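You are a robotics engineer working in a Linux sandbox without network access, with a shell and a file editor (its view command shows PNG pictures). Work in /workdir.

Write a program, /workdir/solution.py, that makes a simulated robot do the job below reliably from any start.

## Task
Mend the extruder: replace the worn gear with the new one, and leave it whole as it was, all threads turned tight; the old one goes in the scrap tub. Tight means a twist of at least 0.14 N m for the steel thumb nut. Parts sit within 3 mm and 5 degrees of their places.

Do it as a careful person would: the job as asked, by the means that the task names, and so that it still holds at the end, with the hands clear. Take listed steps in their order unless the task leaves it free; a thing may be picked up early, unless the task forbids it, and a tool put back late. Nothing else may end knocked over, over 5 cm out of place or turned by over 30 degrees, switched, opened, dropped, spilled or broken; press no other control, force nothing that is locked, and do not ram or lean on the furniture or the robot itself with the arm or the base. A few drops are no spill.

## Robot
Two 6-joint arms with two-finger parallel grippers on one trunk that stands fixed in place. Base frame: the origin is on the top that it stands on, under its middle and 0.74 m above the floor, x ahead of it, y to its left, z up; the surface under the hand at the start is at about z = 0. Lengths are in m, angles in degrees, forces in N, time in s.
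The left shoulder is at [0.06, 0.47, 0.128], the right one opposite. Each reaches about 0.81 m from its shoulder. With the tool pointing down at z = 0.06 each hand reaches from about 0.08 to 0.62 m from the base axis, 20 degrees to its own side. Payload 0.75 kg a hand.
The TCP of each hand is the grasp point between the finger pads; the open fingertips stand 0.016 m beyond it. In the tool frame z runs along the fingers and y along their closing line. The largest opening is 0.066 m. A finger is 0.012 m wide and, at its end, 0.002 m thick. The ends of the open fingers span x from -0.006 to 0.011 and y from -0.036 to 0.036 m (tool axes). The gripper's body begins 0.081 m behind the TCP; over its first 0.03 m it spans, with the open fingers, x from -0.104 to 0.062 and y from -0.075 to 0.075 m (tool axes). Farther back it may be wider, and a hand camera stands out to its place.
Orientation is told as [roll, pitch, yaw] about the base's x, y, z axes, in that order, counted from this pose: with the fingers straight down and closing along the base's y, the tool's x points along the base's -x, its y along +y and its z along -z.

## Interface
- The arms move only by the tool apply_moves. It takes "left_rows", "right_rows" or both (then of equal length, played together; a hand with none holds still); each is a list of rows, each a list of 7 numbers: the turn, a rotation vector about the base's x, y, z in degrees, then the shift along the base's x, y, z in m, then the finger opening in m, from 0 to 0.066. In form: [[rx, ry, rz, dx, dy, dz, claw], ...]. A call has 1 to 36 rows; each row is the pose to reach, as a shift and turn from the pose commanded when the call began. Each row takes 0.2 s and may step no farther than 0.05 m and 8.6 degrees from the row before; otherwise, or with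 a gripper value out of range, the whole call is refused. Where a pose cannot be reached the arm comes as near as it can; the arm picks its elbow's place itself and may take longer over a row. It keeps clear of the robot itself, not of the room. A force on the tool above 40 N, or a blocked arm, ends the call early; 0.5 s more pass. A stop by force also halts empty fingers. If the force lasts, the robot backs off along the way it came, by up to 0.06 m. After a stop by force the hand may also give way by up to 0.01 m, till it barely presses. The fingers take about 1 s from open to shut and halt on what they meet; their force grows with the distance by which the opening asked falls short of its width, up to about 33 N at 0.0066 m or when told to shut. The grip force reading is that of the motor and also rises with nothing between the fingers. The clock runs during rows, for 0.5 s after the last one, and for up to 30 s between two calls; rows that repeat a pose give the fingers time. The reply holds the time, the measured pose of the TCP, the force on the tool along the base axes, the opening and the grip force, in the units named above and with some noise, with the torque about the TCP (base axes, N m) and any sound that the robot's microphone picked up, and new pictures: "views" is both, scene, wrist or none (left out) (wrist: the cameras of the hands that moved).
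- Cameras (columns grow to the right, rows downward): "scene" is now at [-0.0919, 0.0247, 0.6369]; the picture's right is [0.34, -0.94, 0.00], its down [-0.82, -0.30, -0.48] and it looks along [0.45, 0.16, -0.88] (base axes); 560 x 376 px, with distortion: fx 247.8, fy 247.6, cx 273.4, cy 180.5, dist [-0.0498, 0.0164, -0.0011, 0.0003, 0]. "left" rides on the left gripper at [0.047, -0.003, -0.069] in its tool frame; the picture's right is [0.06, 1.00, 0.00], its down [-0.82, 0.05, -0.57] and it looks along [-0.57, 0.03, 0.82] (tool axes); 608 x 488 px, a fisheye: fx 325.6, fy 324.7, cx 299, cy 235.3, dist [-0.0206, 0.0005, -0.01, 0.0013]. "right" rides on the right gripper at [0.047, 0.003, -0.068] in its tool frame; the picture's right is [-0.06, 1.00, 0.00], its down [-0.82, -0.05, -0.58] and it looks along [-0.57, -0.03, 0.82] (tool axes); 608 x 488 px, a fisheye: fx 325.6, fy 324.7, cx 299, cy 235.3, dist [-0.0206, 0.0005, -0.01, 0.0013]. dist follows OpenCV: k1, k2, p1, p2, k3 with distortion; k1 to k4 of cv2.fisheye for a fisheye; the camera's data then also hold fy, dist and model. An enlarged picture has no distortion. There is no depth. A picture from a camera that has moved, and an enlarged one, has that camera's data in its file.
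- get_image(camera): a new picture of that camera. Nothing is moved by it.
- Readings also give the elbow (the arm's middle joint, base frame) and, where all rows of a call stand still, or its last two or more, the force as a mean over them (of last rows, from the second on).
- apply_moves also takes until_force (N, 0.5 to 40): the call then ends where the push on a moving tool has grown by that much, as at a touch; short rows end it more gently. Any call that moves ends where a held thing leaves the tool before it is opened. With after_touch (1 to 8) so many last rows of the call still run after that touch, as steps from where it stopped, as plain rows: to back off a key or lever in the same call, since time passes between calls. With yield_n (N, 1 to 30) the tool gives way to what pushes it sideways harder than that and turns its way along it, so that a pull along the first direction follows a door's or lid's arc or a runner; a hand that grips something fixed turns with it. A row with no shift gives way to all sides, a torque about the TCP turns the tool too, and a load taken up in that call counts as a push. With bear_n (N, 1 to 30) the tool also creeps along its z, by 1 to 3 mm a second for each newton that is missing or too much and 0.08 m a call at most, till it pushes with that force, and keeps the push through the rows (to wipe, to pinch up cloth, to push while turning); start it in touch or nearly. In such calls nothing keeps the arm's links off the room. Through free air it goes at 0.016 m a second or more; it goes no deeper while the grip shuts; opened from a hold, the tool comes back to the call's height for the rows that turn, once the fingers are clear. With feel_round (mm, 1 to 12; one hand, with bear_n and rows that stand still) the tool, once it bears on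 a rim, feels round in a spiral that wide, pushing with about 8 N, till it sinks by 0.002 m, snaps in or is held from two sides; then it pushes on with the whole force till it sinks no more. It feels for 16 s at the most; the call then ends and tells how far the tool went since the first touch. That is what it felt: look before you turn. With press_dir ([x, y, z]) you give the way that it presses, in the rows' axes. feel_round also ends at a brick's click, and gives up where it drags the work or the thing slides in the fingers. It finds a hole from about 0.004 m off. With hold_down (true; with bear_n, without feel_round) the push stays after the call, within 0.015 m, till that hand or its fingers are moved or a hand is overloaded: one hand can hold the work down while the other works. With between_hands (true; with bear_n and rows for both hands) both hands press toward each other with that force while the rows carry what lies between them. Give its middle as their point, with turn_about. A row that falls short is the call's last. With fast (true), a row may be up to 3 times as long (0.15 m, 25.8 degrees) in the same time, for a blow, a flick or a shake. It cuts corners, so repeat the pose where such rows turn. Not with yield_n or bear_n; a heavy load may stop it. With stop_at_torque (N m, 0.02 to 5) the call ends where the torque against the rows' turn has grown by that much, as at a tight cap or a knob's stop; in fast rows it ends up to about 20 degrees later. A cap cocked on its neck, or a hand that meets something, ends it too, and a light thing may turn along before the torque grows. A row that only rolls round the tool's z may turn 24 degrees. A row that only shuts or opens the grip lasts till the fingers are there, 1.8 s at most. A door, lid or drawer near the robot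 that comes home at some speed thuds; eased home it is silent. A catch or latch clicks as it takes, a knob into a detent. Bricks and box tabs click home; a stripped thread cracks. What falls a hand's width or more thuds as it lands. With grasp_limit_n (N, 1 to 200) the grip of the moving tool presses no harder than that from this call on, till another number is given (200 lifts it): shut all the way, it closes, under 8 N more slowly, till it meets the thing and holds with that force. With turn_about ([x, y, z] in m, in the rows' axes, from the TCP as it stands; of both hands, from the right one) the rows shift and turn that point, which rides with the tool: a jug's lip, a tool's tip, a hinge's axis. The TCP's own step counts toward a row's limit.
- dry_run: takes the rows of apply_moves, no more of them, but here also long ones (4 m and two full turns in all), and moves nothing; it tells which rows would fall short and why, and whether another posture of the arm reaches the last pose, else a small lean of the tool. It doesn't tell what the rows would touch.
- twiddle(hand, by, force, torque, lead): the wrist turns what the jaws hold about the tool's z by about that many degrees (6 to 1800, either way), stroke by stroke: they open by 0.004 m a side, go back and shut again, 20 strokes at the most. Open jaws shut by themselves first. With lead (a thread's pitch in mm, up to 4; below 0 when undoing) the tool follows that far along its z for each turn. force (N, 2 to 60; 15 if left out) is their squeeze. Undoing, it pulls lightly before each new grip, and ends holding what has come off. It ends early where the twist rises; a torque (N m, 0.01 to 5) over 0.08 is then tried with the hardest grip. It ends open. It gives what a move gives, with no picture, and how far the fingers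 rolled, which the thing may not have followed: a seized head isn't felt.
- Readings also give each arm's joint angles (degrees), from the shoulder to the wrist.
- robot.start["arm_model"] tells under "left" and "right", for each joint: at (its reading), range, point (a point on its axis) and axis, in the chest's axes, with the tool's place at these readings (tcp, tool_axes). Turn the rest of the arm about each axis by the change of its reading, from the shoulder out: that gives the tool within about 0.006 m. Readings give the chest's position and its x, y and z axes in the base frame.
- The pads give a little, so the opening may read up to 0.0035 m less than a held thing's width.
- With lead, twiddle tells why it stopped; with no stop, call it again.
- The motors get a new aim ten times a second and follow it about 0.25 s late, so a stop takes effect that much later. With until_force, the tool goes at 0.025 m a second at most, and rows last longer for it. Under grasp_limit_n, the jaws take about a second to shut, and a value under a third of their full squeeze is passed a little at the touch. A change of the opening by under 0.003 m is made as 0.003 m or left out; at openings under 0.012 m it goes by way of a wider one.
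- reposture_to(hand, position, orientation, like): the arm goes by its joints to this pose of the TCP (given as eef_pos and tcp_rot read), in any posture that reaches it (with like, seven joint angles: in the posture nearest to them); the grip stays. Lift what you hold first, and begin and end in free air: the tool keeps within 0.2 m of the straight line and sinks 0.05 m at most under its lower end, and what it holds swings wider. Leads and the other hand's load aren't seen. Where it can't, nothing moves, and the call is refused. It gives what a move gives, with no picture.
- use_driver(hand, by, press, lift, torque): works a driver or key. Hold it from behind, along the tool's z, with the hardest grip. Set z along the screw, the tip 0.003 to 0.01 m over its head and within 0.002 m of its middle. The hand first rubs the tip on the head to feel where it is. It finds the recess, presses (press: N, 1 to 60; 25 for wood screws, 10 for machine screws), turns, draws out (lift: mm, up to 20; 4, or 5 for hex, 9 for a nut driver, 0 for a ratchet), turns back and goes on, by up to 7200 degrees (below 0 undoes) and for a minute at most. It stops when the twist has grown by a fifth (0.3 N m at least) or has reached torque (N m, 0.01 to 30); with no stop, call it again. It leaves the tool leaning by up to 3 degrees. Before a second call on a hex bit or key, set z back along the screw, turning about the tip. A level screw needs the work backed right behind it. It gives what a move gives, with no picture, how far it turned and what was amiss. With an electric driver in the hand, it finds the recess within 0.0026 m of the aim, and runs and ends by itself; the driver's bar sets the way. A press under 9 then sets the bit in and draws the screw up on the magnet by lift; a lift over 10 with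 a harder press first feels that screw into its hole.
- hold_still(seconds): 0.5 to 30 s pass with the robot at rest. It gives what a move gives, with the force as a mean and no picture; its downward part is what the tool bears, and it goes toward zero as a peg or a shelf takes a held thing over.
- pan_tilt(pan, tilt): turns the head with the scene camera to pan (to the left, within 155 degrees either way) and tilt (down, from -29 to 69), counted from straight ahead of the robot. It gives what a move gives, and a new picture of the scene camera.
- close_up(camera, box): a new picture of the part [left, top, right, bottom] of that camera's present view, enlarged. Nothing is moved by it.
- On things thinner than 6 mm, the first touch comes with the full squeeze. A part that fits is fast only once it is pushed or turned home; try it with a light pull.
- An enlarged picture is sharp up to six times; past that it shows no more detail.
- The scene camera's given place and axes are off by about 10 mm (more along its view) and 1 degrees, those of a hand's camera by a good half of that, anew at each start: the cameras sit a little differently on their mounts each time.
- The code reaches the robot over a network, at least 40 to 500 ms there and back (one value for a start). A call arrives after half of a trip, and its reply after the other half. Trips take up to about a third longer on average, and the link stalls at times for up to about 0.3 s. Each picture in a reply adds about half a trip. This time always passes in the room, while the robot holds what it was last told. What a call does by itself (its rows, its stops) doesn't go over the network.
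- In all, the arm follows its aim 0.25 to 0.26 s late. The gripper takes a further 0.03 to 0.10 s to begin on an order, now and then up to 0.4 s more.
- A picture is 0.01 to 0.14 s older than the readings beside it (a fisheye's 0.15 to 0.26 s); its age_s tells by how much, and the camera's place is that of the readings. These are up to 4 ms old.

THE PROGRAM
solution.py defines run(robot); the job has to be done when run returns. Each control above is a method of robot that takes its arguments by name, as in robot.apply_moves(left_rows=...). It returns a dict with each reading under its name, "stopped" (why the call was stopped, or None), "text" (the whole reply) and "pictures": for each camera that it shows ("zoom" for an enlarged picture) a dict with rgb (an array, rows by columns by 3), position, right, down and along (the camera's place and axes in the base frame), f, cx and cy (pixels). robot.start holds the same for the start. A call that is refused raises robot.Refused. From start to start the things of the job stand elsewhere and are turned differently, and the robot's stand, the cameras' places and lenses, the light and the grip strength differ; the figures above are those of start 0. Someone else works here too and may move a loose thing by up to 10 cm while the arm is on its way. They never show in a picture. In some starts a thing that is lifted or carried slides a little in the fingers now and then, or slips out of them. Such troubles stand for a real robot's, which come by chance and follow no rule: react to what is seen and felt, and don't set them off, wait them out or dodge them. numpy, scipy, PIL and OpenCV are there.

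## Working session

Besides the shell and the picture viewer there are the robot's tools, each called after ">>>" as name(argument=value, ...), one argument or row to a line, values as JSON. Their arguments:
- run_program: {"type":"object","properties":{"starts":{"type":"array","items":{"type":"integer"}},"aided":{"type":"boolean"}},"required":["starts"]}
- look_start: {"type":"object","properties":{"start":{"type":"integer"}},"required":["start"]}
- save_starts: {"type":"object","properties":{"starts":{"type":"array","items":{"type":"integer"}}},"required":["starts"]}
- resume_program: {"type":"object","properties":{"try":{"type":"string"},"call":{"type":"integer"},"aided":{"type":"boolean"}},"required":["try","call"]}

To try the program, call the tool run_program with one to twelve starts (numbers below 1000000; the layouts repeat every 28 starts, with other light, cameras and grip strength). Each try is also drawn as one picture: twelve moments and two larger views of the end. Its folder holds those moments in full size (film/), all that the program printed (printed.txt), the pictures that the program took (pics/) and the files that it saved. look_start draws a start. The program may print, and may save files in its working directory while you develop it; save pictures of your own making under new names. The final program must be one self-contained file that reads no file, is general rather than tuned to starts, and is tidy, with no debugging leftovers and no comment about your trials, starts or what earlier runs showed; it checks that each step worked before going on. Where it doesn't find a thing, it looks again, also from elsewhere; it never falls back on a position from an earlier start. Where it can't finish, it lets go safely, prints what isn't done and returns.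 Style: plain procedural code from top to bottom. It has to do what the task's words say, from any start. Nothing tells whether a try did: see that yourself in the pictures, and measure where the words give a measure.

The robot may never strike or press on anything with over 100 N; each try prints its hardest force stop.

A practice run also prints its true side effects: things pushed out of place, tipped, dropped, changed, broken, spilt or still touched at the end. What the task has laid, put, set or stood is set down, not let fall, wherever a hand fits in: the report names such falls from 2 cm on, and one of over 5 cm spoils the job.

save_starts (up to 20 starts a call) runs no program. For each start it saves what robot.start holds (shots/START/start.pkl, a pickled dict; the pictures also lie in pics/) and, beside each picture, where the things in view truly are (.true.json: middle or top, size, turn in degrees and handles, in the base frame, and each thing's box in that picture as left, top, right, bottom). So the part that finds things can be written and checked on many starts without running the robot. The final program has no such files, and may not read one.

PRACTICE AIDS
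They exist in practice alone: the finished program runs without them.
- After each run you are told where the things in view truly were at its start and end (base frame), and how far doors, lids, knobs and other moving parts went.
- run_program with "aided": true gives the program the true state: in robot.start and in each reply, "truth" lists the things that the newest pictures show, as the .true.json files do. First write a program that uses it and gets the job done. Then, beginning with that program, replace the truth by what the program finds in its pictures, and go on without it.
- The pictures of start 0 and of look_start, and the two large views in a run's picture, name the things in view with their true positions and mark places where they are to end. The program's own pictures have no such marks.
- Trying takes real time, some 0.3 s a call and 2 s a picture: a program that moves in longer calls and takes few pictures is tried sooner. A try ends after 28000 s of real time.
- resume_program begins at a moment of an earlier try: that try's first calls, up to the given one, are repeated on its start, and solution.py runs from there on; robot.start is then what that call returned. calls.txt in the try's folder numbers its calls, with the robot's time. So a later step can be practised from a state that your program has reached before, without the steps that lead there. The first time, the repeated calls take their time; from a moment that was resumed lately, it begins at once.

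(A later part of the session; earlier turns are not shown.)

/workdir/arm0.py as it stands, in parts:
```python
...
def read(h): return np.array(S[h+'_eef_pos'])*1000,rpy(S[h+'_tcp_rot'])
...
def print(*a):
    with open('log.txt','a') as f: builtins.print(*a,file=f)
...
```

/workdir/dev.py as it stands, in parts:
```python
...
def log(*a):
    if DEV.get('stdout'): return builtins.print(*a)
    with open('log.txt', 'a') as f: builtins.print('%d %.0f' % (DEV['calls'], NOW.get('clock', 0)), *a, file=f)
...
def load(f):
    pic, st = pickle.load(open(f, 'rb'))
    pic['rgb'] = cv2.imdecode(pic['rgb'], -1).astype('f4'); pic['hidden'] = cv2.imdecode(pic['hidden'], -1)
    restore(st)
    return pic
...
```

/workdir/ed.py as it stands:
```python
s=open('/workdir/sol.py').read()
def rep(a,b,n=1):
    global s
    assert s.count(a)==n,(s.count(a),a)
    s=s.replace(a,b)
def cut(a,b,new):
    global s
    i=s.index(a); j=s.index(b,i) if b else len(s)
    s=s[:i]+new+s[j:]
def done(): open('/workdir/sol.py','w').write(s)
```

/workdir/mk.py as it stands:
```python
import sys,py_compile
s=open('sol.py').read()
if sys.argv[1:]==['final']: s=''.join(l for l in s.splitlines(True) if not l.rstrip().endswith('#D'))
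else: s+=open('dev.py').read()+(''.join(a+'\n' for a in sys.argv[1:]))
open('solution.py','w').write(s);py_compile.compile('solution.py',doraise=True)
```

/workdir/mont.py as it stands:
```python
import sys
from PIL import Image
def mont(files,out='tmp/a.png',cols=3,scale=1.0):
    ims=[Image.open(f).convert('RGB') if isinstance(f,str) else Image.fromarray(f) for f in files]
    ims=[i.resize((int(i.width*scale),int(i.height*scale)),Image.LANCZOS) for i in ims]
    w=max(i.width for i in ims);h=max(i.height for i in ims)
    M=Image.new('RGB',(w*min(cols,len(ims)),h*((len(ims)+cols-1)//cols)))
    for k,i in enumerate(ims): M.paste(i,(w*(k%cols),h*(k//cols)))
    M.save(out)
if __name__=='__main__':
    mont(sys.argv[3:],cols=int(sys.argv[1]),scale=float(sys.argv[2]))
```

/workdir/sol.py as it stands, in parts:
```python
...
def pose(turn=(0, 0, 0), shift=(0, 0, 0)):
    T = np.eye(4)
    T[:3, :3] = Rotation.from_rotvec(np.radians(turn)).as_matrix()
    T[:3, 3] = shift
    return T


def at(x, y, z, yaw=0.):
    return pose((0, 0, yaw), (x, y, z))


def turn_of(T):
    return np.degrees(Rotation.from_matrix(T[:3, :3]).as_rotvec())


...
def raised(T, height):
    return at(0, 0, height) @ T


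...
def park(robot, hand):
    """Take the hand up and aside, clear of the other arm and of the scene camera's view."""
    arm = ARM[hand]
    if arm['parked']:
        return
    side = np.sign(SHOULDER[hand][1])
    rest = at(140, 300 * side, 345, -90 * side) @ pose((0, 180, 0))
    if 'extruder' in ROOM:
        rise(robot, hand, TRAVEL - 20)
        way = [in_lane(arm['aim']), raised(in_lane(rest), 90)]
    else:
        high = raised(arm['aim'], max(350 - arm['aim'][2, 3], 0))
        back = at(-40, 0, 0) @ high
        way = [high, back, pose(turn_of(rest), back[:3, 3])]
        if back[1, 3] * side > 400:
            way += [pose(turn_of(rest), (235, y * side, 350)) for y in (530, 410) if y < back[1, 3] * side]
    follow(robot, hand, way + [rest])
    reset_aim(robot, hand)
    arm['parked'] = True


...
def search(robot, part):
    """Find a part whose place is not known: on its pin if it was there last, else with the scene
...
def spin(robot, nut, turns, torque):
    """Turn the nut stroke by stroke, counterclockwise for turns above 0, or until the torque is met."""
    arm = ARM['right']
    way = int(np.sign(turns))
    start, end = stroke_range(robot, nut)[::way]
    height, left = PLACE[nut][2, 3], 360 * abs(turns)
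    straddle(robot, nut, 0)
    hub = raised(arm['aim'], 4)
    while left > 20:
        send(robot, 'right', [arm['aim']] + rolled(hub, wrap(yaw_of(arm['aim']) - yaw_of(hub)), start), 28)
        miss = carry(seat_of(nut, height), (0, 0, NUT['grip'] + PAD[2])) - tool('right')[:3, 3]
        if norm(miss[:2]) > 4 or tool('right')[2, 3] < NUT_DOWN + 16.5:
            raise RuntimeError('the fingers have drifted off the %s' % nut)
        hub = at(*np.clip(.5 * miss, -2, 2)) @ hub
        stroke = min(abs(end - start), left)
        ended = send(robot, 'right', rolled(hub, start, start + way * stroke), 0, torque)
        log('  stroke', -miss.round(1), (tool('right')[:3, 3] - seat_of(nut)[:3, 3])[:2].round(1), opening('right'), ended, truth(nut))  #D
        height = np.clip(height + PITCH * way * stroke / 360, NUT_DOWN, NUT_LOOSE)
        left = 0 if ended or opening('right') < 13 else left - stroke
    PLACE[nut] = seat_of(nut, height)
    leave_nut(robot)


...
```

```bash
cd /workdir && python3 mont.py 3 0.7 runs/031_start61/pics/000_left.png runs/031_start61/pics/000_right.png runs/031_start61/pics/000_scene.png; python3 - <<'EOF'
import pickle,numpy as np
st=pickle.load(open('/workdir/runs/031_start61/s0000.pkl','rb'))
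print({k:v for k,v in st['NOW'].items() if 'left' in k})
print([t for t in st['NOW']['truth'] if 'nut' in t['name']][:1])
import glob
for f in sorted(glob.glob('/workdir/shots/*/start.pkl'),key=lambda f:int(f.split('/')[-2])):
    s=pickle.load(open(f,'rb')); print(f.split('/')[-2],np.round(s['left_eef_pos'],2),np.round(s['right_eef_pos'],2),end=' | ')
EOF
```

```text
{'left_eef_pos': [0.2969, 0.4702, 0.3003], 'left_tcp_rot': [0.0, -27.4, 0.4], 'left_ft_force': [0.2, 1.2, 0.2], 'left_moment': [-0.03, 0.06, 0.01], 'left_width': 0.066, 'left_gripper_force': 0.0, 'left_joint angles': [0.0, -39.3, 0.0, 113.9, -0.1, 78.1, 0.3], 'left_elbow': [-0.084, 0.4701, 0.398]}
[{'name': 'steel thumb nut', 'centre': [0.095, -0.066, 0.101], 'size': [0.018, 0.018, 0.012], 'yaw': -90.0, 'tilt': 0, 'foot_top_z': [0.095, 0.107]}]
0 [0.22 0.19 0.26] [ 0.23 -0.64  0.32] | 1 [0.3  0.47 0.31] [ 0.22 -0.28  0.31] | 2 [0.23 0.64 0.32] [ 0.23 -0.64  0.33] | 3 [0.2  0.21 0.34] [ 0.23 -0.64  0.32] | 4 [0.23 0.64 0.32] [ 0.23 -0.64  0.33] | 5 [0.3  0.47 0.31] [ 0.23 -0.27  0.32] | 6 [0.23 0.64 0.26] [ 0.22 -0.28  0.26] | 7 [0.23 0.64 0.32] [ 0.23 -0.64  0.33] | 8 [0.23 0.64 0.32] [ 0.23 -0.64  0.33] | 9 [0.3  0.47 0.32] [ 0.21 -0.29  0.34] | 10 [0.3  0.47 0.32] [ 0.23 -0.27  0.34] | 11 [0.3  0.47 0.32] [ 0.2  -0.29  0.34] | 12 [0.23 0.64 0.32] [ 0.23 -0.64  0.33] | 13 [0.3  0.47 0.28] [ 0.2  -0.21  0.28] | 14 [0.3  0.47 0.32] [ 0.2  -0.21  0.35] | 15 [0.3  0.47 0.32] [ 0.19 -0.22  0.35] | 16 [0.23 0.64 0.3 ] [ 0.23 -0.18  0.3 ] | 17 [0.3  0.47 0.32] [ 0.19 -0.22  0.36] | 18 [0.23 0.64 0.28] [ 0.22 -0.18  0.29] | 19 [0.23 0.64 0.32] [ 0.23 -0.64  0.32] | 20 [0.3  0.47 0.32] [ 0.23 -0.35  0.38] | 21 [0.3  0.47 0.32] [ 0.2  -0.21  0.26] | 22 [0.23 0.64 0.33] [ 0.22 -0.19  0.26] | 23 [0.3  0.47 0.29] [ 0.22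 -0.27  0.29] | 24 [0.3  0.47 0.32] [ 0.22 -0.28  0.34] | 25 [0.23 0.64 0.28] [ 0.2  -0.21  0.28] | 26 [0.23 0.64 0.32] [ 0.23 -0.64  0.33] | 27 [0.3  0.47 0.32] [ 0.23 -0.27  0.36] | 
```

View /workdir/tmp/a.png

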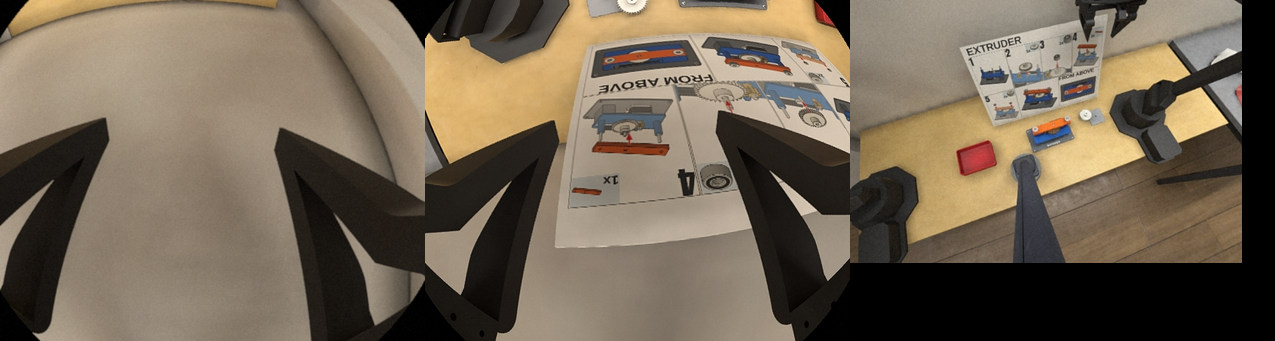

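```bash
cd /workdir && python3 - <<'EOF'
import glob,re,numpy as np
A=[]
for f in sorted(glob.glob('/workdir/runs/031*/log.txt')):
    L=open(f).read().split('\n'); first=False; v=[]
    for l in L:
        if ' range ' in l: first=True
        if '  stroke' in l and first:
            first=False; v.append([float(x) for x in re.search(r'stroke \[(.*?)\]',l)[1].split()])
    print(f[14:26],*np.array(v)); A+=v
print(np.mean(A,0),np.std(A,0))
EOF
awk '$1>=445 && $1<=500' runs/031_start78/log.txt | grep -v "  lower\|  approach" | cut -c1-150 | head -40
```

```text
031_start45/ [ 1.2 -1.5  0.6] [ 0.3 -3.   0.8] [-0.4 -1.2  1.1] [ 1.2 -1.7  1.1]
031_start59/ [ 0.7 -1.5 -0.1] [ 0.1 -0.5 -0. ] [ 0.5 -2.5  0.4] [-0.  -1.5  0.3]
031_start61/ [ 0.5 -2.1  0.8] [ 0.2 -1.8 -0.7] [ 0.1 -2.7  1.5] [ 0.5 -2.2  0.1]
031_start62/ [ 1.3 -2.2  0.7] [ 0.3 -2.5 -0.4] [-0.  -3.2  0.5] [ 0.5 -1.7  0.3]
031_start67/ [ 0.7 -3.5  0.7] [ 0.8 -0.4  0.9] [ 0.4 -2.5 -0.2] [ 0.3 -1.8  0.6]
031_start68/ [ 0.7 -0.6  1. ] [ 0.7 -0.3  1.1] [-0.5  0.1  1.2] [-0.  -1.  -1.8]
031_start72/ [ 0.  -0.7 -0.4] [0.8 0.3 0.3] [ 0.6 -2.6  0.9] [ 0.6 -1.1  0.4]
031_start78/ [-0.4 -1.8  0.8] [-0.  -0.8  1.8] [ 0.6 -1.2 -0.3] [-0.4 -0.9  1.3]
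[ 0.371875 -1.58125   0.478125] [0.45705195 0.94552813 0.71183494]
447 680 bearings right 324 0.76 change [ 0.09  0.06 -0.03 -0.03 -0.05 -0.09]
447 680   fit bearing (106.7 -15.4 76.6 y-9.6 t0.2) 85 0.88 True
447 680   fit bearing (106.7 -15.5 76.7 y-9.6 t0.2) 85 0.88 True
447 680 look bearing (106.7 -15.4 76.6 y-9.6 t0.2) T(95 -28 80 y-100.0 t0)
447 680 ==== STAGE mount bridge real 438
448 680 choose right (-39.2 -208.5 18.9 y89.8 t0.0) roll -21 cost -14.6 8
452 687 bearings right 327 0.79 change [ 0.04 -0.21 -0.08 -0.21 -0.08  0.28]
456 696   fit bridge (-39.2 -211.0 -0.1 y-0.2 t0.4) 0 0.0 True
456 696   fit bridge (-39.2 -211.0 -0.1 y-0.2 t0.4) 0 0.0 True
456 696 look bridge None T(-72 -308 5 y-91.0 t0)
456 696 TROUBLE mount bridge the bridge is not where it was T(-72 -308 5 y-91.0 t0)
464 708 tub (104.5 259.0 30.0 y-0.0 t0.0) T(95 250 4 y-90.0 tNone) (95 250 15 y-90.0 t0)
464 708 leaflet (273.7 -63.5 0.0 y-1.1 t0.0) 214 T(258 -73 142 y-91.0 t0)
465 708   fit bridge (-61.2 -296.2 1.2 y-1.0 t0.4) 227 0.85 True
465 708 search bridge (-61.2 -296.2 1.2 y-1.0 t0.4) (-61.1 -296.8 0.0 y-1.0 t0.4) T(-72 -308 5 y-91.0 t0)
466 708 choose right (-61.0 -294.3 19.0 y89.0 t0.0) roll -36 cost -14.3 8
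470 720 bearings right 331 0.8 change [-0.03  0.04  0.01  0.01 -0.02  0.08]
474 729   fit bridge (-61.1 -297.2 0.1 y-1.8 t0.3) 430 1.0 True
474 729 look bridge (-61.1 -297.2 0.1 y-1.8 t0.3) T(-72 -308 5 y-91.0 t0)
476 732   fit bridge (-60.8 -296.4 0.1 y-1.9 t0.5) 508 1.0 True
476 732 look bridge (-60.8 -296.4 0.1 y-1.9 t0.5) T(-72 -308 5 y-91.0 t0)
482 742 gripped bridge 23.2 [-0.1 -0.2 -0.   2.1 -0.7 -0.8] 31.2
487 756   fit bridge (108.9 -9.5 121.1 y-0.3 t0.8) 378 0.91 True
487 756   fit bridge (105.0 -4.1 123.7 y1.0 t0.9) 10 0.02 True
487 756   fit bridge (104.7 -4.4 120.9 y1.3 t1.0) 10 0.02 True
487 756   fit bridge (107.2 -4.0 116.4 y-0.5 t6.0) 180 0.39 True
487 756   fit bridge (108.9 -9.5 121.1 y-0.3 t1.0) 381 0.91 True
487 756   fit bridge (106.7 -6.5 126.6 y-0.2 t1.8) 21 0.04 True
487 756   fit bridge (106.8 -4.2 116.4 y-0.8 t6.9) 53 0.11 True
487 756   fit bridge (108.9 -9.5 121.1 y-0.3 t0.9) 379 0.91 True
487 756   fit bridge (108.9 -9.5 121.1 y-0.3 t1.1) 369 0.87 True
487 756   fit bridge (107.0 -10.3 128.5 y1.5 t9.2) 161 0.53 True
487 756   fit bridge (108.9 -9.4 121.0 y-0.3 t0.8) 310 0.76 True
487 756   fit bridge (108.9 -9.5 121.1 y-0.3 t0.9) 378 0.91 True
487 756   fit bridge (107.7 -9.5 114.8 y-0.3 t0.9) 172 0.36 True
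487 756   fit bridge (108.5 -10.0 122.1 y-0.6 t1.4) 84 0.21 True
487 756   fit bridge (107.9 -13.3 125.7 y2.2 t12.4) 155 0.49 True
487 756   fit bridge (108.7 -10.4 121.1 y-0.3 t1.0) 332 0.82 True
487 756   fit bridge (107.7 -12.5 114.8 y-0.3 t0.8) 171 0.37 True
487 756   fit bridge (108.6 -9.7 121.9 y-0.4 t1.4) 215 0.56 True
```

```bash
cd /workdir && python3 - <<'EOF'
exec(open('/workdir/ed.py').read())
rep('''        high = raised(arm['aim'], max(350 - arm['aim'][2, 3], 0))
        back = at(-40, 0, 0) @ high
        way = [high, back, pose(turn_of(rest), back[:3, 3])]
''','''        back = at(-40, 0, 0) @ arm['aim']
        high = raised(back, max(350 - back[2, 3], 0))
        way = [back, high, pose(turn_of(rest), high[:3, 3])]
''')
rep("    hub = raised(arm['aim'], 4)\n","    hub = at(-.4, 1.5, 4) @ arm['aim']\n")
rep("if norm(miss[:2]) > 4 or","if norm(miss[:2]) > 5 or")
done()
import glob,re,numpy as np
for f in sorted(glob.glob('/workdir/runs/028*/log.txt')+glob.glob('/workdir/runs/03*/log.txt')):
    o=[]
    for l in open(f):
        m=re.search(r'in hand (.*?) \[(.*?)\]',l)
        if m:
            v=np.array([float(x) for x in m[2].split()]); o.append('%.0f/%.1f'%(np.linalg.norm(v[:2]),np.linalg.norm(v[3:])))
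    print(f[14:26],*o)
EOF
awk '$1>=140 && $1<=146' runs/030_start60/log.txt | cut -c1-150;  awk '$1>=612 && $1<=618' runs/030_start74/log.txt | cut -c1-150
```

```text
028_start32/ 2/1.7 1/0.5 1/0.5 1/1.0 1/1.1
028_start34/ 0/1.0 0/0.5 0/1.8 1/1.0 1/1.2
028_start35/ 0/0.6 0/1.2 0/0.8 0/0.7 1/0.5
028_start39/ 1/1.0 0/1.3 0/0.2 2/1.4
028_start41/ 2/2.0
028_start45/
030_start41/ 0/1.4 0/2.3 0/1.6 1/0.7 1/1.3
030_start45/ 1/3.7 1/0.7 0/1.3 0/0.6 4/1.4
030_start56/ 0/0.4 0/1.1 0/1.5 1/1.4 0/0.6
030_start60/ 0/1.6 0/0.8 0/0.9 1/1.0 1/0.4
030_start67/ 0/0.9 1/1.0 0/1.0 0/0.9 0/0.9
030_start74/ 0/0.5 0/1.5 1/0.8 1/0.7 0/1.5
031_start45/ 0/0.7 0/1.1 8/1.3 1/0.4 1/1.0
031_start59/ 1/0.4 0/0.9 0/1.3 0/1.1 1/0.9
031_start61/ 0/1.7 1/1.0 0/1.4 1/1.0 1/0.5
031_start62/ 1/0.7 0/0.8 18/2.3 0/1.1 1/0.5
031_start67/ 1/1.4 1/0.8 1/1.5 1/1.1 1/0.1
031_start68/ 2/0.4 0/0.3 0/0.3 1/1.3 1/0.8
031_start72/ 1/0.3 0/0.3 0/1.3 0/0.6 1/0.7
031_start78/ 0/0.7 0/0.4 1/2.3 0/1.1 1/0.8
140 228   stroke [-10.3   0.4  -2.3] 16.299999999999997 -0.07 False T(95 34 103 y113.0 t0) (43 -170 6 y145.0 t0)
142 234   stroke [14.1 -2.7 -2.1] 0.0 0.02 False T(95 34 102 y-28.0 t0) (43 -170 6 y145.0 t0)
144 237   TEXT ['stopped in row 3 (right hand): the held thing left the tool; the commanded pose is now the measured one']
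144 238   stroke [18.4 -2.1  0.5] 0.0 -0.03 True T(95 34 102 y-132.0 t0) (43 -170 6 y145.0 t0)
612 1114   stroke [-2.2  1.9 -1.8] 16.6 0.05 False T(95 -16 105 y-28.0 t0) (95 -124 101 y-8.0 t0)
614 1123   stroke [-2.6  3.2 -3.2] 16.1 0.07 False T(95 -16 104 y104.0 t0) (95 -124 101 y-8.0 t0)
616 1127   TEXT ['stopped in row 10 (right hand): the held thing left the tool; the commanded pose is now the measured one']
616 1133   stroke [-14.9  -2.4  -0.9] 0.0 0.0 True T(95 -16 104 y14.0 t0) (95 -124 101 y-8.0 t0)
```

```bash
cd /workdir && for s in 62 45; do awk '/STAGE mount bridge/,/STAGE screw_on right/' runs/031_start$s/log.txt | grep -v "  fit\|  lower" | cut -c1-160; done; awk '/STAGE take_off bridge/,/STAGE take_off bearing/' runs/031_start67/log.txt | grep -v "  fit\|  approach" | cut -c1-160 | tail -14
```

```text
369 617 ==== STAGE mount bridge real 387
370 617 choose right (-38.3 -348.5 19.7 y89.8 t0.0) roll -39 cost -14.2 8
373 623   approach [ 0.42 -0.07 -0.26 -0.68  0.71 -0.81]
374 623 bearings right 301 0.86 change [-0.14 -0.01  0.13 -0.05 -0.34  0.28]
378 632 look bridge (-38.4 -351.6 1.5 y-0.0 t0.7) T(-36 -339 5 y-90.0 t0)
379 635   approach [-0.04  0.13  0.12 -1.03  0.42 -2.75]
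380 635 look bridge (-38.6 -352.1 1.8 y0.2 t0.9) T(-36 -339 5 y-90.0 t0)
381 639   approach [ 0.23  0.11 -0.39 -0.35 -0.64 -2.52]
386 644 gripped bridge 23.2 [-0.1 -0.3  0.1  1.1  0.6 -0.6] 25.9
390 657   approach [ 0.25 -0.17 -0.17 -0.65  0.56 -2.92]
391 657 in hand bridge [17.75  0.26 -0.91  1.25  1.62  0.97] (94.1 -82.5 125.9 y-1.3 t17.5) T(97 -71 130 y-91.0 t18)
392 661   approach [ 0.42 -0.09 -0.43 -0.05  0.73 -0.68]
393 664   approach [ 0.74 -0.19 -0.01 -0.17  0.02  0.09]
397 669 thread bridge 0 True T(96 -69 108 y-90.0 t1)
405 678 seat bridge 0.2 T(96 -69 90 y-90.0 t0)
409 682 bearings right 483 0.88 change [ 0.5  -0.18  0.02 -0.5  -0.96  0.1 ]
409 682 look bridge (92.3 -83.6 84.9 y-0.5 t0.5) T(96 -70 90 y-90.0 t0)
409 682 ==== STAGE screw_on right nut real 429
579 669 ==== STAGE mount bridge real 446
580 669 choose right (-18.2 -310.0 19.4 y90.0 t0.0) roll -26 cost -14.5 8
583 675   approach [ 0.44  0.01 -0.2  -0.62  0.86 -2.02]
584 675 bearings right 310 0.82 change [ 0.1  -0.06 -0.1  -0.23 -0.4   0.37]
588 683 look bridge (-18.1 -312.6 0.3 y-0.0 t0.2) T(-21 -317 5 y-90.0 t0)
589 686   approach [ 0.11  0.28 -0.05 -0.51  0.51 -2.09]
590 686 look bridge (-17.6 -312.3 0.4 y-0.3 t0.4) T(-21 -317 5 y-90.0 t0)
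591 689   approach [ 0.02 -0.01 -0.01 -1.79  0.06 -0.96]
592 692   approach [ 0.31  0.28 -0.21  0.71 -0.54 -1.76]
596 696 gripped bridge 23.400000000000002 [-0.1 -0.3  0.  -0.8  0.9  0.5] 23.8
600 708   approach [ 0.64  0.12 -0.32 -0.15  0.69 -1.33]
601 708 in hand bridge [ 8.48 -0.01 -0.65 -0.69  1.01  0.53] (97.0 -113.6 123.9 y-0.5 t7.8) T(95 -120 128 y-90.0 t8)
602 711   approach [ 0.36  0.01 -0.11  0.29  0.87 -1.96]
603 714   approach [ 0.86  0.02 -0.2  -0.22 -0.87  0.89]
604 717   approach [ 0.36 -0.09  0.   -0.47  0.27  1.24]
605 720   approach [ 0.56  0.01  0.09 -0.09  0.43 -0.38]
610 725 thread bridge 0 True T(95 -120 107 y-90.0 t1)
618 734 seat bridge 0.6 T(96 -119 90 y-90.0 t0)
622 738 bearings right 511 0.93 change [ 0.   -0.54 -0.01 -0.19 -0.22 -0.75]
622 738 look bridge (97.5 -113.6 84.9 y-0.1 t0.1) T(95 -120 90 y-90.0 t0)
622 738 ==== STAGE screw_on right nut real 491
197 335   lower [  96.1 -126.5  107.9] [1.2 0.8 0.7] [-0.2, 0.7, 4.2]
198 336   lower [  96.  -127.1  105.3] [1.3 1.4 0.7] [-0.3, 1.4, 4.1]
199 337   lower [  96.1 -127.1  103.4] [1.2 1.4 1.1] [0.3, 0.4, 4.8]
200 339 gripped bridge 23.099999999999998 [-0.9 -0.   0.2  0.1 -1.6 -0.9] 33.2
202 342 choose right (130.1 -309.2 18.1 y90.2 t0.7) roll 23 cost -27.0 8
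205 349   lower [ 128.6 -311.2   33.9] [1.2 1.  0.1] [-0.4, 1.0, 4.5]
206 350   lower [ 129.  -310.6   28. ] [0.8 0.4 0. ] [-0.4, 1.0, 4.5]
207 351   lower [ 128.6 -311.3   22. ] [1.2 1.1 0. ] [-0.5, 0.6, 3.9]
208 352   lower [ 129.1 -310.7   16.4] [ 0.7  0.5 -0.4] [-0.4, 0.7, 4.4]
209 353   lower [ 129.2 -310.3   10.1] [ 0.6  0.1 -0.1] [-0.8, 1.8, 5.1]
210 354   lower [ 129.6 -309.9    6.1] [ 0.2 -0.3 -2.1] [-1.4, -3.0, 15.8]
210 354 put bridge 6.1 T(128 -298 5 y-92.0 t0)
214 358 look bridge (131.8 -310.9 2.6 y-0.8 t0.6) T(128 -299 5 y-92.0 t0)
214 358 ==== STAGE take_off bearing real 224
```

```bash
cd /workdir && python3 mk.py
```

```text
(no output)
```

>>> run_program(
  starts=[85,86,92,93,94,98,99,103,104,105,107,108],
  aided=true,
)

```text
start 85: the program ran to its end; ended at 1240 s after 773 calls; force stops 0; side effects: none; picture: runs/032_start85/film.png
truly, at the start (base frame, m): new gear middle [0.017, -0.305, 0.014], turned 126.0 degrees; gear bridge middle [0.095, -0.12, 0.09], turned -90.0 degrees; steel thumb nut middle [0.095, -0.066, 0.101], turned -90.0 degrees; steel thumb nut middle [0.095, -0.174, 0.101], turned -90.0 degrees; worn gear middle [0.095, -0.128, 0.062], turned -90.0 degrees; scrap tub top [0.095, 0.15, 0.004], turned -90.0 degrees; leaflet middle [0.253, -0.076, 0.142], turned -86.0 degrees; gear holder middle [0.105, -0.31, 0.009], turned -90.0 degrees
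truly, at the end (base frame, m): new gear middle [0.095, -0.128, 0.062], turned 119.0 degrees; gear bridge middle [0.095, -0.119, 0.09], turned -90.0 degrees; steel thumb nut middle [0.095, -0.066, 0.101], turned -63.0 degrees; steel thumb nut middle [0.095, -0.174, 0.101], turned -92.0 degrees; worn gear middle [0.093, 0.146, 0.018], turned -89.0 degrees; scrap tub top [0.095, 0.15, 0.004], turned -90.0 degrees; gear holder middle [0.105, -0.31, 0.009], turned -90.0 degrees; leaflet middle [0.253, -0.076, 0.142], turned -86.0 degrees; scrap tub middle [0.095, 0.15, 0.015], turned -90.0 degrees
The gear is replaced and both nuts are tight.

start 86: the program ran to its end; ended at 1245 s after 761 calls; force stops 0; side effects: none; picture: runs/032_start86/film.png
truly, at the start (base frame, m): new gear middle [0.014, -0.259, 0.014], turned 176.0 degrees; gear bridge middle [0.095, -0.02, 0.09], turned -90.0 degrees; steel thumb nut middle [0.095, 0.034, 0.101], turned -90.0 degrees; steel thumb nut middle [0.095, -0.074, 0.101], turned -90.0 degrees; worn gear middle [0.095, -0.028, 0.062], turned -90.0 degrees; scrap tub top [0.095, 0.25, 0.004], turned -90.0 degrees
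truly, at the end (base frame, m): new gear middle [0.095, -0.028, 0.062], turned 170.0 degrees; gear bridge middle [0.095, -0.019, 0.09], turned -90.0 degrees; steel thumb nut middle [0.095, 0.034, 0.101], turned 165.0 degrees; steel thumb nut middle [0.095, -0.074, 0.101], turned 73.0 degrees; worn gear middle [0.097, 0.248, 0.018], turned -90.0 degrees; scrap tub top [0.095, 0.25, 0.004], turned -90.0 degrees; scrap tub middle [0.095, 0.25, 0.015], turned -90.0 degrees; gear holder middle [0.105, -0.21, 0.009], turned -90.0 degrees; leaflet middle [0.269, 0.014, 0.142], turned -89.0 degrees
The gear is replaced and both nuts are tight.

start 92: the program ran to its end; ended at 1200 s after 742 calls; force stops 0; side effects: none; picture: runs/032_start92/film.png
truly, at the start (base frame, m): new gear middle [0.01, -0.2, 0.014], turned -38.0 degrees; gear bridge middle [0.095, -0.02, 0.09], turned -90.0 degrees; steel thumb nut middle [0.095, 0.034, 0.101], turned -90.0 degrees; steel thumb nut middle [0.095, -0.074, 0.101], turned -90.0 degrees; worn gear middle [0.095, -0.028, 0.062], turned -90.0 degrees; scrap tub top [0.095, 0.25, 0.004], turned -90.0 degrees
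truly, at the end (base frame, m): new gear middle [0.095, -0.028, 0.062], turned -48.0 degrees; gear bridge middle [0.095, -0.02, 0.09], turned -90.0 degrees; steel thumb nut middle [0.095, 0.034, 0.101], turned 178.0 degrees; steel thumb nut middle [0.095, -0.074, 0.101], turned 67.0 degrees; worn gear middle [0.093, 0.248, 0.018], turned -90.0 degrees; scrap tub top [0.095, 0.25, 0.004], turned -90.0 degrees; scrap tub middle [0.095, 0.25, 0.015], turned -90.0 degrees; gear holder middle [0.105, -0.21, 0.009], turned -90.0 degrees; leaflet middle [0.259, 0.039, 0.142], turned -91.0 degrees
The gear is replaced and both nuts are tight.

start 93: the simulator could not run this start; take another

start 94: the program ran to its end; ended at 1433 s after 727 calls; force stops 0; side effects: none; picture: runs/032_start94/film.png
truly, at the start (base frame, m): new gear middle [0.011, -0.31, 0.014], turned -83.0 degrees; gear bridge middle [0.095, -0.12, 0.09], turned -90.0 degrees; steel thumb nut middle [0.095, -0.066, 0.101], turned -90.0 degrees; steel thumb nut middle [0.095, -0.174, 0.101], turned -90.0 degrees; worn gear middle [0.095, -0.128, 0.062], turned -90.0 degrees; scrap tub top [0.095, 0.15, 0.004], turned -90.0 degrees; leaflet middle [0.242, -0.138, 0.142], turned -89.0 degrees; gear holder middle [0.105, -0.31, 0.009], turned -90.0 degrees
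truly, at the end (base frame, m): new gear middle [0.095, -0.128, 0.062], turned -102.0 degrees; gear bridge middle [0.095, -0.12, 0.09], turned -90.0 degrees; steel thumb nut middle [0.095, -0.066, 0.101], turned 179.0 degrees; steel thumb nut middle [0.095, -0.174, 0.101], turned 4.0 degrees; worn gear middle [0.092, 0.147, 0.018], turned -89.0 degrees; scrap tub top [0.095, 0.15, 0.004], turned -90.0 degrees; leaflet middle [0.242, -0.138, 0.142], turned -89.0 degrees; gear holder middle [0.105, -0.31, 0.009], turned -90.0 degrees; scrap tub middle [0.095, 0.15, 0.015], turned -90.0 degrees
The gear is replaced and both nuts are tight.

start 98: the program ran to its end; ended at 950 s after 768 calls; force stops 0; side effects: none; picture: runs/032_start98/film.png
truly, at the start (base frame, m): new gear middle [0.118, -0.259, 0.014], turned -112.0 degrees; gear bridge middle [0.095, -0.12, 0.09], turned -90.0 degrees; steel thumb nut middle [0.095, -0.066, 0.101], turned -90.0 degrees; steel thumb nut middle [0.095, -0.174, 0.101], turned -90.0 degrees; worn gear middle [0.095, -0.128, 0.062], turned -90.0 degrees; scrap tub top [0.095, 0.15, 0.004], turned -90.0 degrees; leaflet middle [0.255, -0.1, 0.142], turned -91.0 degrees; gear holder middle [0.105, -0.31, 0.009], turned -90.0 degrees
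truly, at the end (base frame, m): new gear middle [0.095, -0.128, 0.062], turned -91.0 degrees; gear bridge middle [0.095, -0.12, 0.09], turned -90.0 degrees; steel thumb nut middle [0.011, -0.087, 0.006], turned -99.0 degrees; steel thumb nut middle [0.095, -0.174, 0.101], turned -41.0 degrees; worn gear middle [0.094, 0.148, 0.018], turned -91.0 degrees; scrap tub top [0.095, 0.15, 0.004], turned -90.0 degrees; leaflet middle [0.255, -0.1, 0.142], turned -91.0 degrees; gear holder middle [0.105, -0.31, 0.009], turned -90.0 degrees; scrap tub middle [0.095, 0.15, 0.015], turned -90.0 degrees
Gave up: it found no way there; nothing moved.
Gave up: it found no way there; nothing moved.
Not done: screw on the left nut.
Not done: tighten the right nut.
Not done: tighten the left nut.

start 99: the program ran to its end; ended at 1237 s after 766 calls; force stops 0; side effects: none; picture: runs/032_start99/film.png
truly, at the start (base frame, m): new gear middle [0.002, -0.18, 0.014], turned 60.0 degrees; gear bridge middle [0.095, -0.12, 0.09], turned -90.0 degrees; steel thumb nut middle [0.095, -0.066, 0.101], turned -90.0 degrees; steel thumb nut middle [0.095, -0.174, 0.101], turned -90.0 degrees; worn gear middle [0.095, -0.128, 0.062], turned -90.0 degrees; scrap tub top [0.095, 0.15, 0.004], turned -90.0 degrees; leaflet middle [0.249, -0.198, 0.142], turned -85.0 degrees; gear holder middle [0.105, -0.31, 0.009], turned -90.0 degrees
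truly, at the end (base frame, m): new gear middle [0.095, -0.128, 0.062], turned 90.0 degrees; gear bridge middle [0.095, -0.12, 0.09], turned -90.0 degrees; steel thumb nut middle [0.095, -0.066, 0.101], turned 145.0 degrees; steel thumb nut middle [0.095, -0.174, 0.101], turned 65.0 degrees; worn gear middle [0.088, 0.149, 0.018], turned -88.0 degrees; scrap tub top [0.095, 0.15, 0.004], turned -90.0 degrees; leaflet middle [0.249, -0.198, 0.142], turned -85.0 degrees; gear holder middle [0.105, -0.31, 0.009], turned -90.0 degrees; scrap tub middle [0.095, 0.15, 0.015], turned -90.0 degrees
The gear is replaced and both nuts are tight.

start 103: the program ran to its end; ended at 1224 s after 736 calls; force stops 0; side effects: none; picture: runs/032_start103/film.png
truly, at the start (base frame, m): new gear middle [-0.002, -0.248, 0.014], turned 159.0 degrees; gear bridge middle [0.095, -0.02, 0.09], turned -90.0 degrees; steel thumb nut middle [0.095, 0.034, 0.101], turned -90.0 degrees; steel thumb nut middle [0.095, -0.074, 0.101], turned -90.0 degrees; worn gear middle [0.095, -0.028, 0.062], turned -90.0 degrees; scrap tub top [0.095, 0.25, 0.004], turned -90.0 degrees
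truly, at the end (base frame, m): new gear middle [0.095, -0.028, 0.062], turned 151.0 degrees; gear bridge middle [0.095, -0.02, 0.09], turned -90.0 degrees; steel thumb nut middle [0.095, 0.034, 0.101], turned -129.0 degrees; steel thumb nut middle [0.095, -0.074, 0.101], turned -42.0 degrees; worn gear middle [0.093, 0.247, 0.018], turned -86.0 degrees; scrap tub top [0.095, 0.25, 0.004], turned -90.0 degrees; scrap tub middle [0.095, 0.25, 0.015], turned -90.0 degrees; gear holder middle [0.105, -0.21, 0.009], turned -90.0 degrees; leaflet middle [0.257, -0.074, 0.142], turned -90.0 degrees
The gear is replaced and both nuts are tight.

start 104: the program ran to its end; ended at 1169 s after 741 calls; force stops 0; side effects: none; picture: runs/032_start104/film.png
truly, at the start (base frame, m): new gear middle [-0.002, -0.179, 0.014], turned 29.0 degrees; gear bridge middle [0.095, -0.12, 0.09], turned -90.0 degrees; steel thumb nut middle [0.095, -0.066, 0.101], turned -90.0 degrees; steel thumb nut middle [0.095, -0.174, 0.101], turned -90.0 degrees; worn gear middle [0.095, -0.128, 0.062], turned -90.0 degrees; scrap tub top [0.095, 0.15, 0.004], turned -90.0 degrees; leaflet middle [0.268, -0.115, 0.142], turned -91.0 degrees; gear holder middle [0.105, -0.31, 0.009], turned -90.0 degrees
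truly, at the end (base frame, m): new gear middle [0.095, -0.128, 0.062], turned -20.0 degrees; gear bridge middle [0.095, -0.12, 0.09], turned -90.0 degrees; steel thumb nut middle [0.095, -0.066, 0.101], turned 147.0 degrees; steel thumb nut middle [0.095, -0.174, 0.101], turned 0.0 degrees; worn gear middle [0.094, 0.148, 0.018], turned -91.0 degrees; scrap tub top [0.095, 0.15, 0.004], turned -90.0 degrees; leaflet middle [0.268, -0.115, 0.142], turned -91.0 degrees; gear holder middle [0.105, -0.31, 0.009], turned -90.0 degrees; scrap tub middle [0.095, 0.15, 0.015], turned -90.0 degrees
The gear is replaced and both nuts are tight.

start 105: the program ran to its end; ended at 1440 s after 753 calls; force stops 0; side effects: none; picture: runs/032_start105/film.png
truly, at the start (base frame, m): new gear middle [-0.002, -0.217, 0.014], turned -83.0 degrees; gear bridge middle [0.095, -0.12, 0.09], turned -90.0 degrees; steel thumb nut middle [0.095, -0.066, 0.101], turned -90.0 degrees; steel thumb nut middle [0.095, -0.174, 0.101], turned -90.0 degrees; worn gear middle [0.095, -0.128, 0.062], turned -90.0 degrees; scrap tub top [0.095, 0.15, 0.004], turned -90.0 degrees; leaflet middle [0.254, -0.167, 0.142], turned -87.0 degrees; gear holder middle [0.105, -0.31, 0.009], turned -90.0 degrees
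truly, at the end (base frame, m): new gear middle [0.095, -0.127, 0.062], turned -91.0 degrees; gear bridge middle [0.095, -0.119, 0.09], turned -90.0 degrees; steel thumb nut middle [0.095, -0.066, 0.101], turned 159.0 degrees; steel thumb nut middle [0.095, -0.174, 0.101], turned 90.0 degrees; worn gear middle [0.093, 0.149, 0.018], turned -90.0 degrees; scrap tub top [0.095, 0.15, 0.004], turned -90.0 degrees; leaflet middle [0.254, -0.167, 0.142], turned -87.0 degrees; gear holder middle [0.105, -0.31, 0.009], turned -90.0 degrees; scrap tub middle [0.095, 0.15, 0.015], turned -90.0 degrees
The gear is replaced and both nuts are tight.

start 107: the program ran to its end; ended at 1206 s after 728 calls; force stops 0; side effects: none; picture: runs/032_start107/film.png
truly, at the start (base frame, m): new gear middle [0.092, -0.267, 0.014], turned -57.0 degrees; gear bridge middle [0.095, -0.12, 0.09], turned -90.0 degrees; steel thumb nut middle [0.095, -0.066, 0.101], turned -90.0 degrees; steel thumb nut middle [0.095, -0.174, 0.101], turned -90.0 degrees; worn gear middle [0.095, -0.128, 0.062], turned -90.0 degrees; scrap tub top [0.095, 0.15, 0.004], turned -90.0 degrees; leaflet middle [0.249, -0.145, 0.142], turned -92.0 degrees; gear holder middle [0.105, -0.31, 0.009], turned -90.0 degrees
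truly, at the end (base frame, m): new gear middle [0.095, -0.128, 0.062], turned -48.0 degrees; gear bridge middle [0.095, -0.119, 0.09], turned -90.0 degrees; steel thumb nut middle [0.095, -0.066, 0.101], turned 150.0 degrees; steel thumb nut middle [0.095, -0.174, 0.101], turned 15.0 degrees; worn gear middle [0.09, 0.146, 0.018], turned -91.0 degrees; scrap tub top [0.095, 0.15, 0.004], turned -90.0 degrees; leaflet middle [0.249, -0.145, 0.142], turned -92.0 degrees; gear holder middle [0.105, -0.31, 0.009], turned -90.0 degrees; scrap tub middle [0.095, 0.15, 0.015], turned -90.0 degrees
The gear is replaced and both nuts are tight.

start 108: the program ran to its end; ended at 1383 s after 736 calls; force stops 0; side effects: none; picture: runs/032_start108/film.png
truly, at the start (base frame, m): new gear middle [0.013, -0.287, 0.019], turned -43.0 degrees; gear bridge middle [0.095, -0.12, 0.09], turned -90.0 degrees; steel thumb nut middle [0.095, -0.066, 0.101], turned -90.0 degrees; steel thumb nut middle [0.095, -0.174, 0.101], turned -90.0 degrees; worn gear middle [0.095, -0.128, 0.062], turned -90.0 degrees; scrap tub top [0.095, 0.15, 0.004], turned -90.0 degrees; leaflet middle [0.253, -0.174, 0.142], turned -88.0 degrees; gear holder middle [0.034, -0.258, 0.009], turned -84.0 degrees
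truly, at the end (base frame, m): new gear middle [0.095, -0.128, 0.062], turned -52.0 degrees; gear bearing middle [0.095, -0.128, 0.08], turned -10.0 degrees; gear bridge middle [0.095, -0.119, 0.09], turned -90.0 degrees; steel thumb nut middle [0.095, -0.066, 0.101], turned 64.0 degrees; steel thumb nut middle [0.095, -0.174, 0.101], turned -36.0 degrees; worn gear middle [0.093, 0.148, 0.018], turned -89.0 degrees; scrap tub top [0.095, 0.15, 0.004], turned -90.0 degrees; leaflet middle [0.253, -0.174, 0.142], turned -88.0 degrees; gear holder middle [0.034, -0.258, 0.009], turned -84.0 degrees; scrap tub middle [0.095, 0.15, 0.015], turned -90.0 degrees
The gear is replaced and both nuts are tight.
```

```bash
cd /workdir; python3 sm.py 032 4 | grep -v "^  thread 0 0 0 0 0"; awk '/STAGE screw_on left/,0' runs/032_start98/log.txt | grep -v "  fit\|  lower" | cut -c1-200 | head -24; ls runs/032_start93 | head
```

```text
== 032_start103 736 1224 END real 1042 grip ['32.9'] past ['26>34 n6', '28>49 n6']
  thread 0 1 0 0 0 seat 0.6 0.4 0.8 -0.6 0.0 put 0.5 -0.6 0.2 0.2 3.2 maxF 15.8
== 032_start104 741 1169 END real 972 grip ['30.7'] past ['28>33 n6', '27>32 n7']
   342 525 TROUBLE mount bearing the bearing is not where it was T(99 -259 4 y-89.0 t0)
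== 032_start105 753 1440 END real 1171 grip ['32.8'] past ['30>35 n6', '23>30 n7']
== 032_start107 728 1206 END real 1026 grip ['33.2'] past ['29>35 n6', '27>33 n6']
== 032_start108 736 1382 END real 1065 grip ['32.7'] past ['27>32 n6', '31>35 n6']
== 032_start85 773 1240 END real 1009 grip ['33.9'] past ['29>36 n6', '28>35 n6']
   80 129   TEXT ['stopped in row 7 (right hand): the held thing left the tool']
   80 132 TROUBLE take_off right nut stopped in row 7 (right hand): the held thing left the tool T(95 -66 101 y-90.0 t0) (95 -174 105 y79.0 t0)
== 032_start86 761 1245 END real 992 grip ['26.4'] past ['20>27 n7', '21>27 n6']
   345 543 TROUBLE mount bearing the bearing has been moved T(-9 -130 4 y-61.0 t0)
== 032_start92 742 1200 END real 1016 grip ['24.9'] past ['23>29 n6', '25>31 n6']
== 032_start94 727 1433 END real 1084 grip ['32.8'] past ['29>34 n6', '28>34 n6']
== 032_start98 768 949 END real 833 grip ['33.2'] past []
  thread 0 0 0 0 seat 0.5 -0.1 -0.8 0.4 put -0.3 -0.1 1.6 1.2 1.8 maxF 19.3
   517 854 TROUBLE screw_on left nut the left nut is not where it was T(11 -87 6 y-99.0 t0) (95 -174 101 y-41.0 t0)
   634 898   TEXT ["right hand out of reach, approached as far as the arm can: row 8 (row 8: the arm would meet the robot's body; short by 0.001 m and 3.0 degrees)"]
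   634 901 TROUBLE screw_on left nut the arm fell short T(11 -87 6 y-99.0 t0) (95 -174 101 y-41.0 t0)
   683 904   TEXT ["right hand out of reach, approached as far as the arm can: row 2 (row 2: the arm would meet the robot's body; short by 0.017 m and 3.0 degrees)"]
   19 notes
== 032_start99 766 1237 END real 1000 grip ['21.2'] past ['22>26 n6', '20>26 n8']
   352 539 TROUBLE mount bearing the bearing is not where it was T(74 -223 4 y-93.0 t0)
506 837 ==== STAGE screw_on left nut real 688
508 837 choose right (-30.5 -138.3 19.2 y120.0 t0.0) roll 15 cost -14.7 8
512 847   approach [ 0.61 -0.11 -0.24 -0.95  0.3  -1.09]
513 847 bearings right 536 0.99 change [-0.02 -0.19  0.21  1.66  0.52  0.36]
517 854 look left nut None T(11 -87 6 y-99.0 t0) (95 -174 101 y-41.0 t0)
517 854 TROUBLE screw_on left nut the left nut is not where it was T(11 -87 6 y-99.0 t0) (95 -174 101 y-41.0 t0)
525 866 tub (76.0 147.5 30.0 y-0.0 t0.0) T(95 150 4 y-90.0 tNone) (95 150 15 y-90.0 t0)
525 866 leaflet (240.0 -104.8 0.0 y-0.6 t0.0) 214 T(255 -100 142 y-91.0 t0)
526 866 search left nut (-7.3 -87.4 0.7 y-0.0 t0.2) (-7.2 -87.5 0.0 y-0.0 t0.2) T(11 -87 6 y-99.0 t0) (95 -174 101 y-41.0 t0)
628 866 choose right (-12.4 -93.7 19.0 y-130.0 t30.0) roll 115 cost -2.9 8
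631 896   approach [ 0.68 -0.1  -0.39 -0.1   0.24  0.79]
632 896 bearings right 445 0.95 change [ 0.15  0.26 -0.07  0.61  0.57  5.66]
634 898   TEXT ["right hand out of reach, approached as far as the arm can: row 8 (row 8: the arm would meet the robot's body; short by 0.001 m and 3.0 degrees)"]
634 901 TROUBLE screw_on left nut the arm fell short T(11 -87 6 y-99.0 t0) (95 -174 101 y-41.0 t0)
683 904   TEXT ["right hand out of reach, approached as far as the arm can: row 2 (row 2: the arm would meet the robot's body; short by 0.017 m and 3.0 degrees)"]
729 914   TEXT ["right hand out of reach, approached as far as the arm can: row 2 (row 2: the arm would meet the robot's body; short by 0.016 m and 3.0 degrees)"]
729 924 TROUBLE screw_on left nut the arm fell short T(11 -87 6 y-99.0 t0) (95 -174 101 y-41.0 t0)
732 926 TROUBLE screw_on left nut it found no way there; nothing moved T(11 -87 6 y-99.0 t0) (95 -174 101 y-41.0 t0)
735 928 TROUBLE screw_on left nut it found no way there; nothing moved T(11 -87 6 y-99.0 t0) (95 -174 101 y-41.0 t0)
738 930 TROUBLE screw_on left nut it found no way there; nothing moved T(11 -87 6 y-99.0 t0) (95 -174 101 y-41.0 t0)
741 932 TROUBLE screw_on left nut it found no way there; nothing moved T(11 -87 6 y-99.0 t0) (95 -174 101 y-41.0 t0)
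744 934 TROUBLE screw_on left nut it found no way there; nothing moved T(11 -87 6 y-99.0 t0) (95 -174 101 y-41.0 t0)
744 934 ==== STAGE withdraw hands real 823
747 936 TROUBLE withdraw hands it found no way there; nothing moved ls: cannot access 'runs/032_start93': No such file or directory
```

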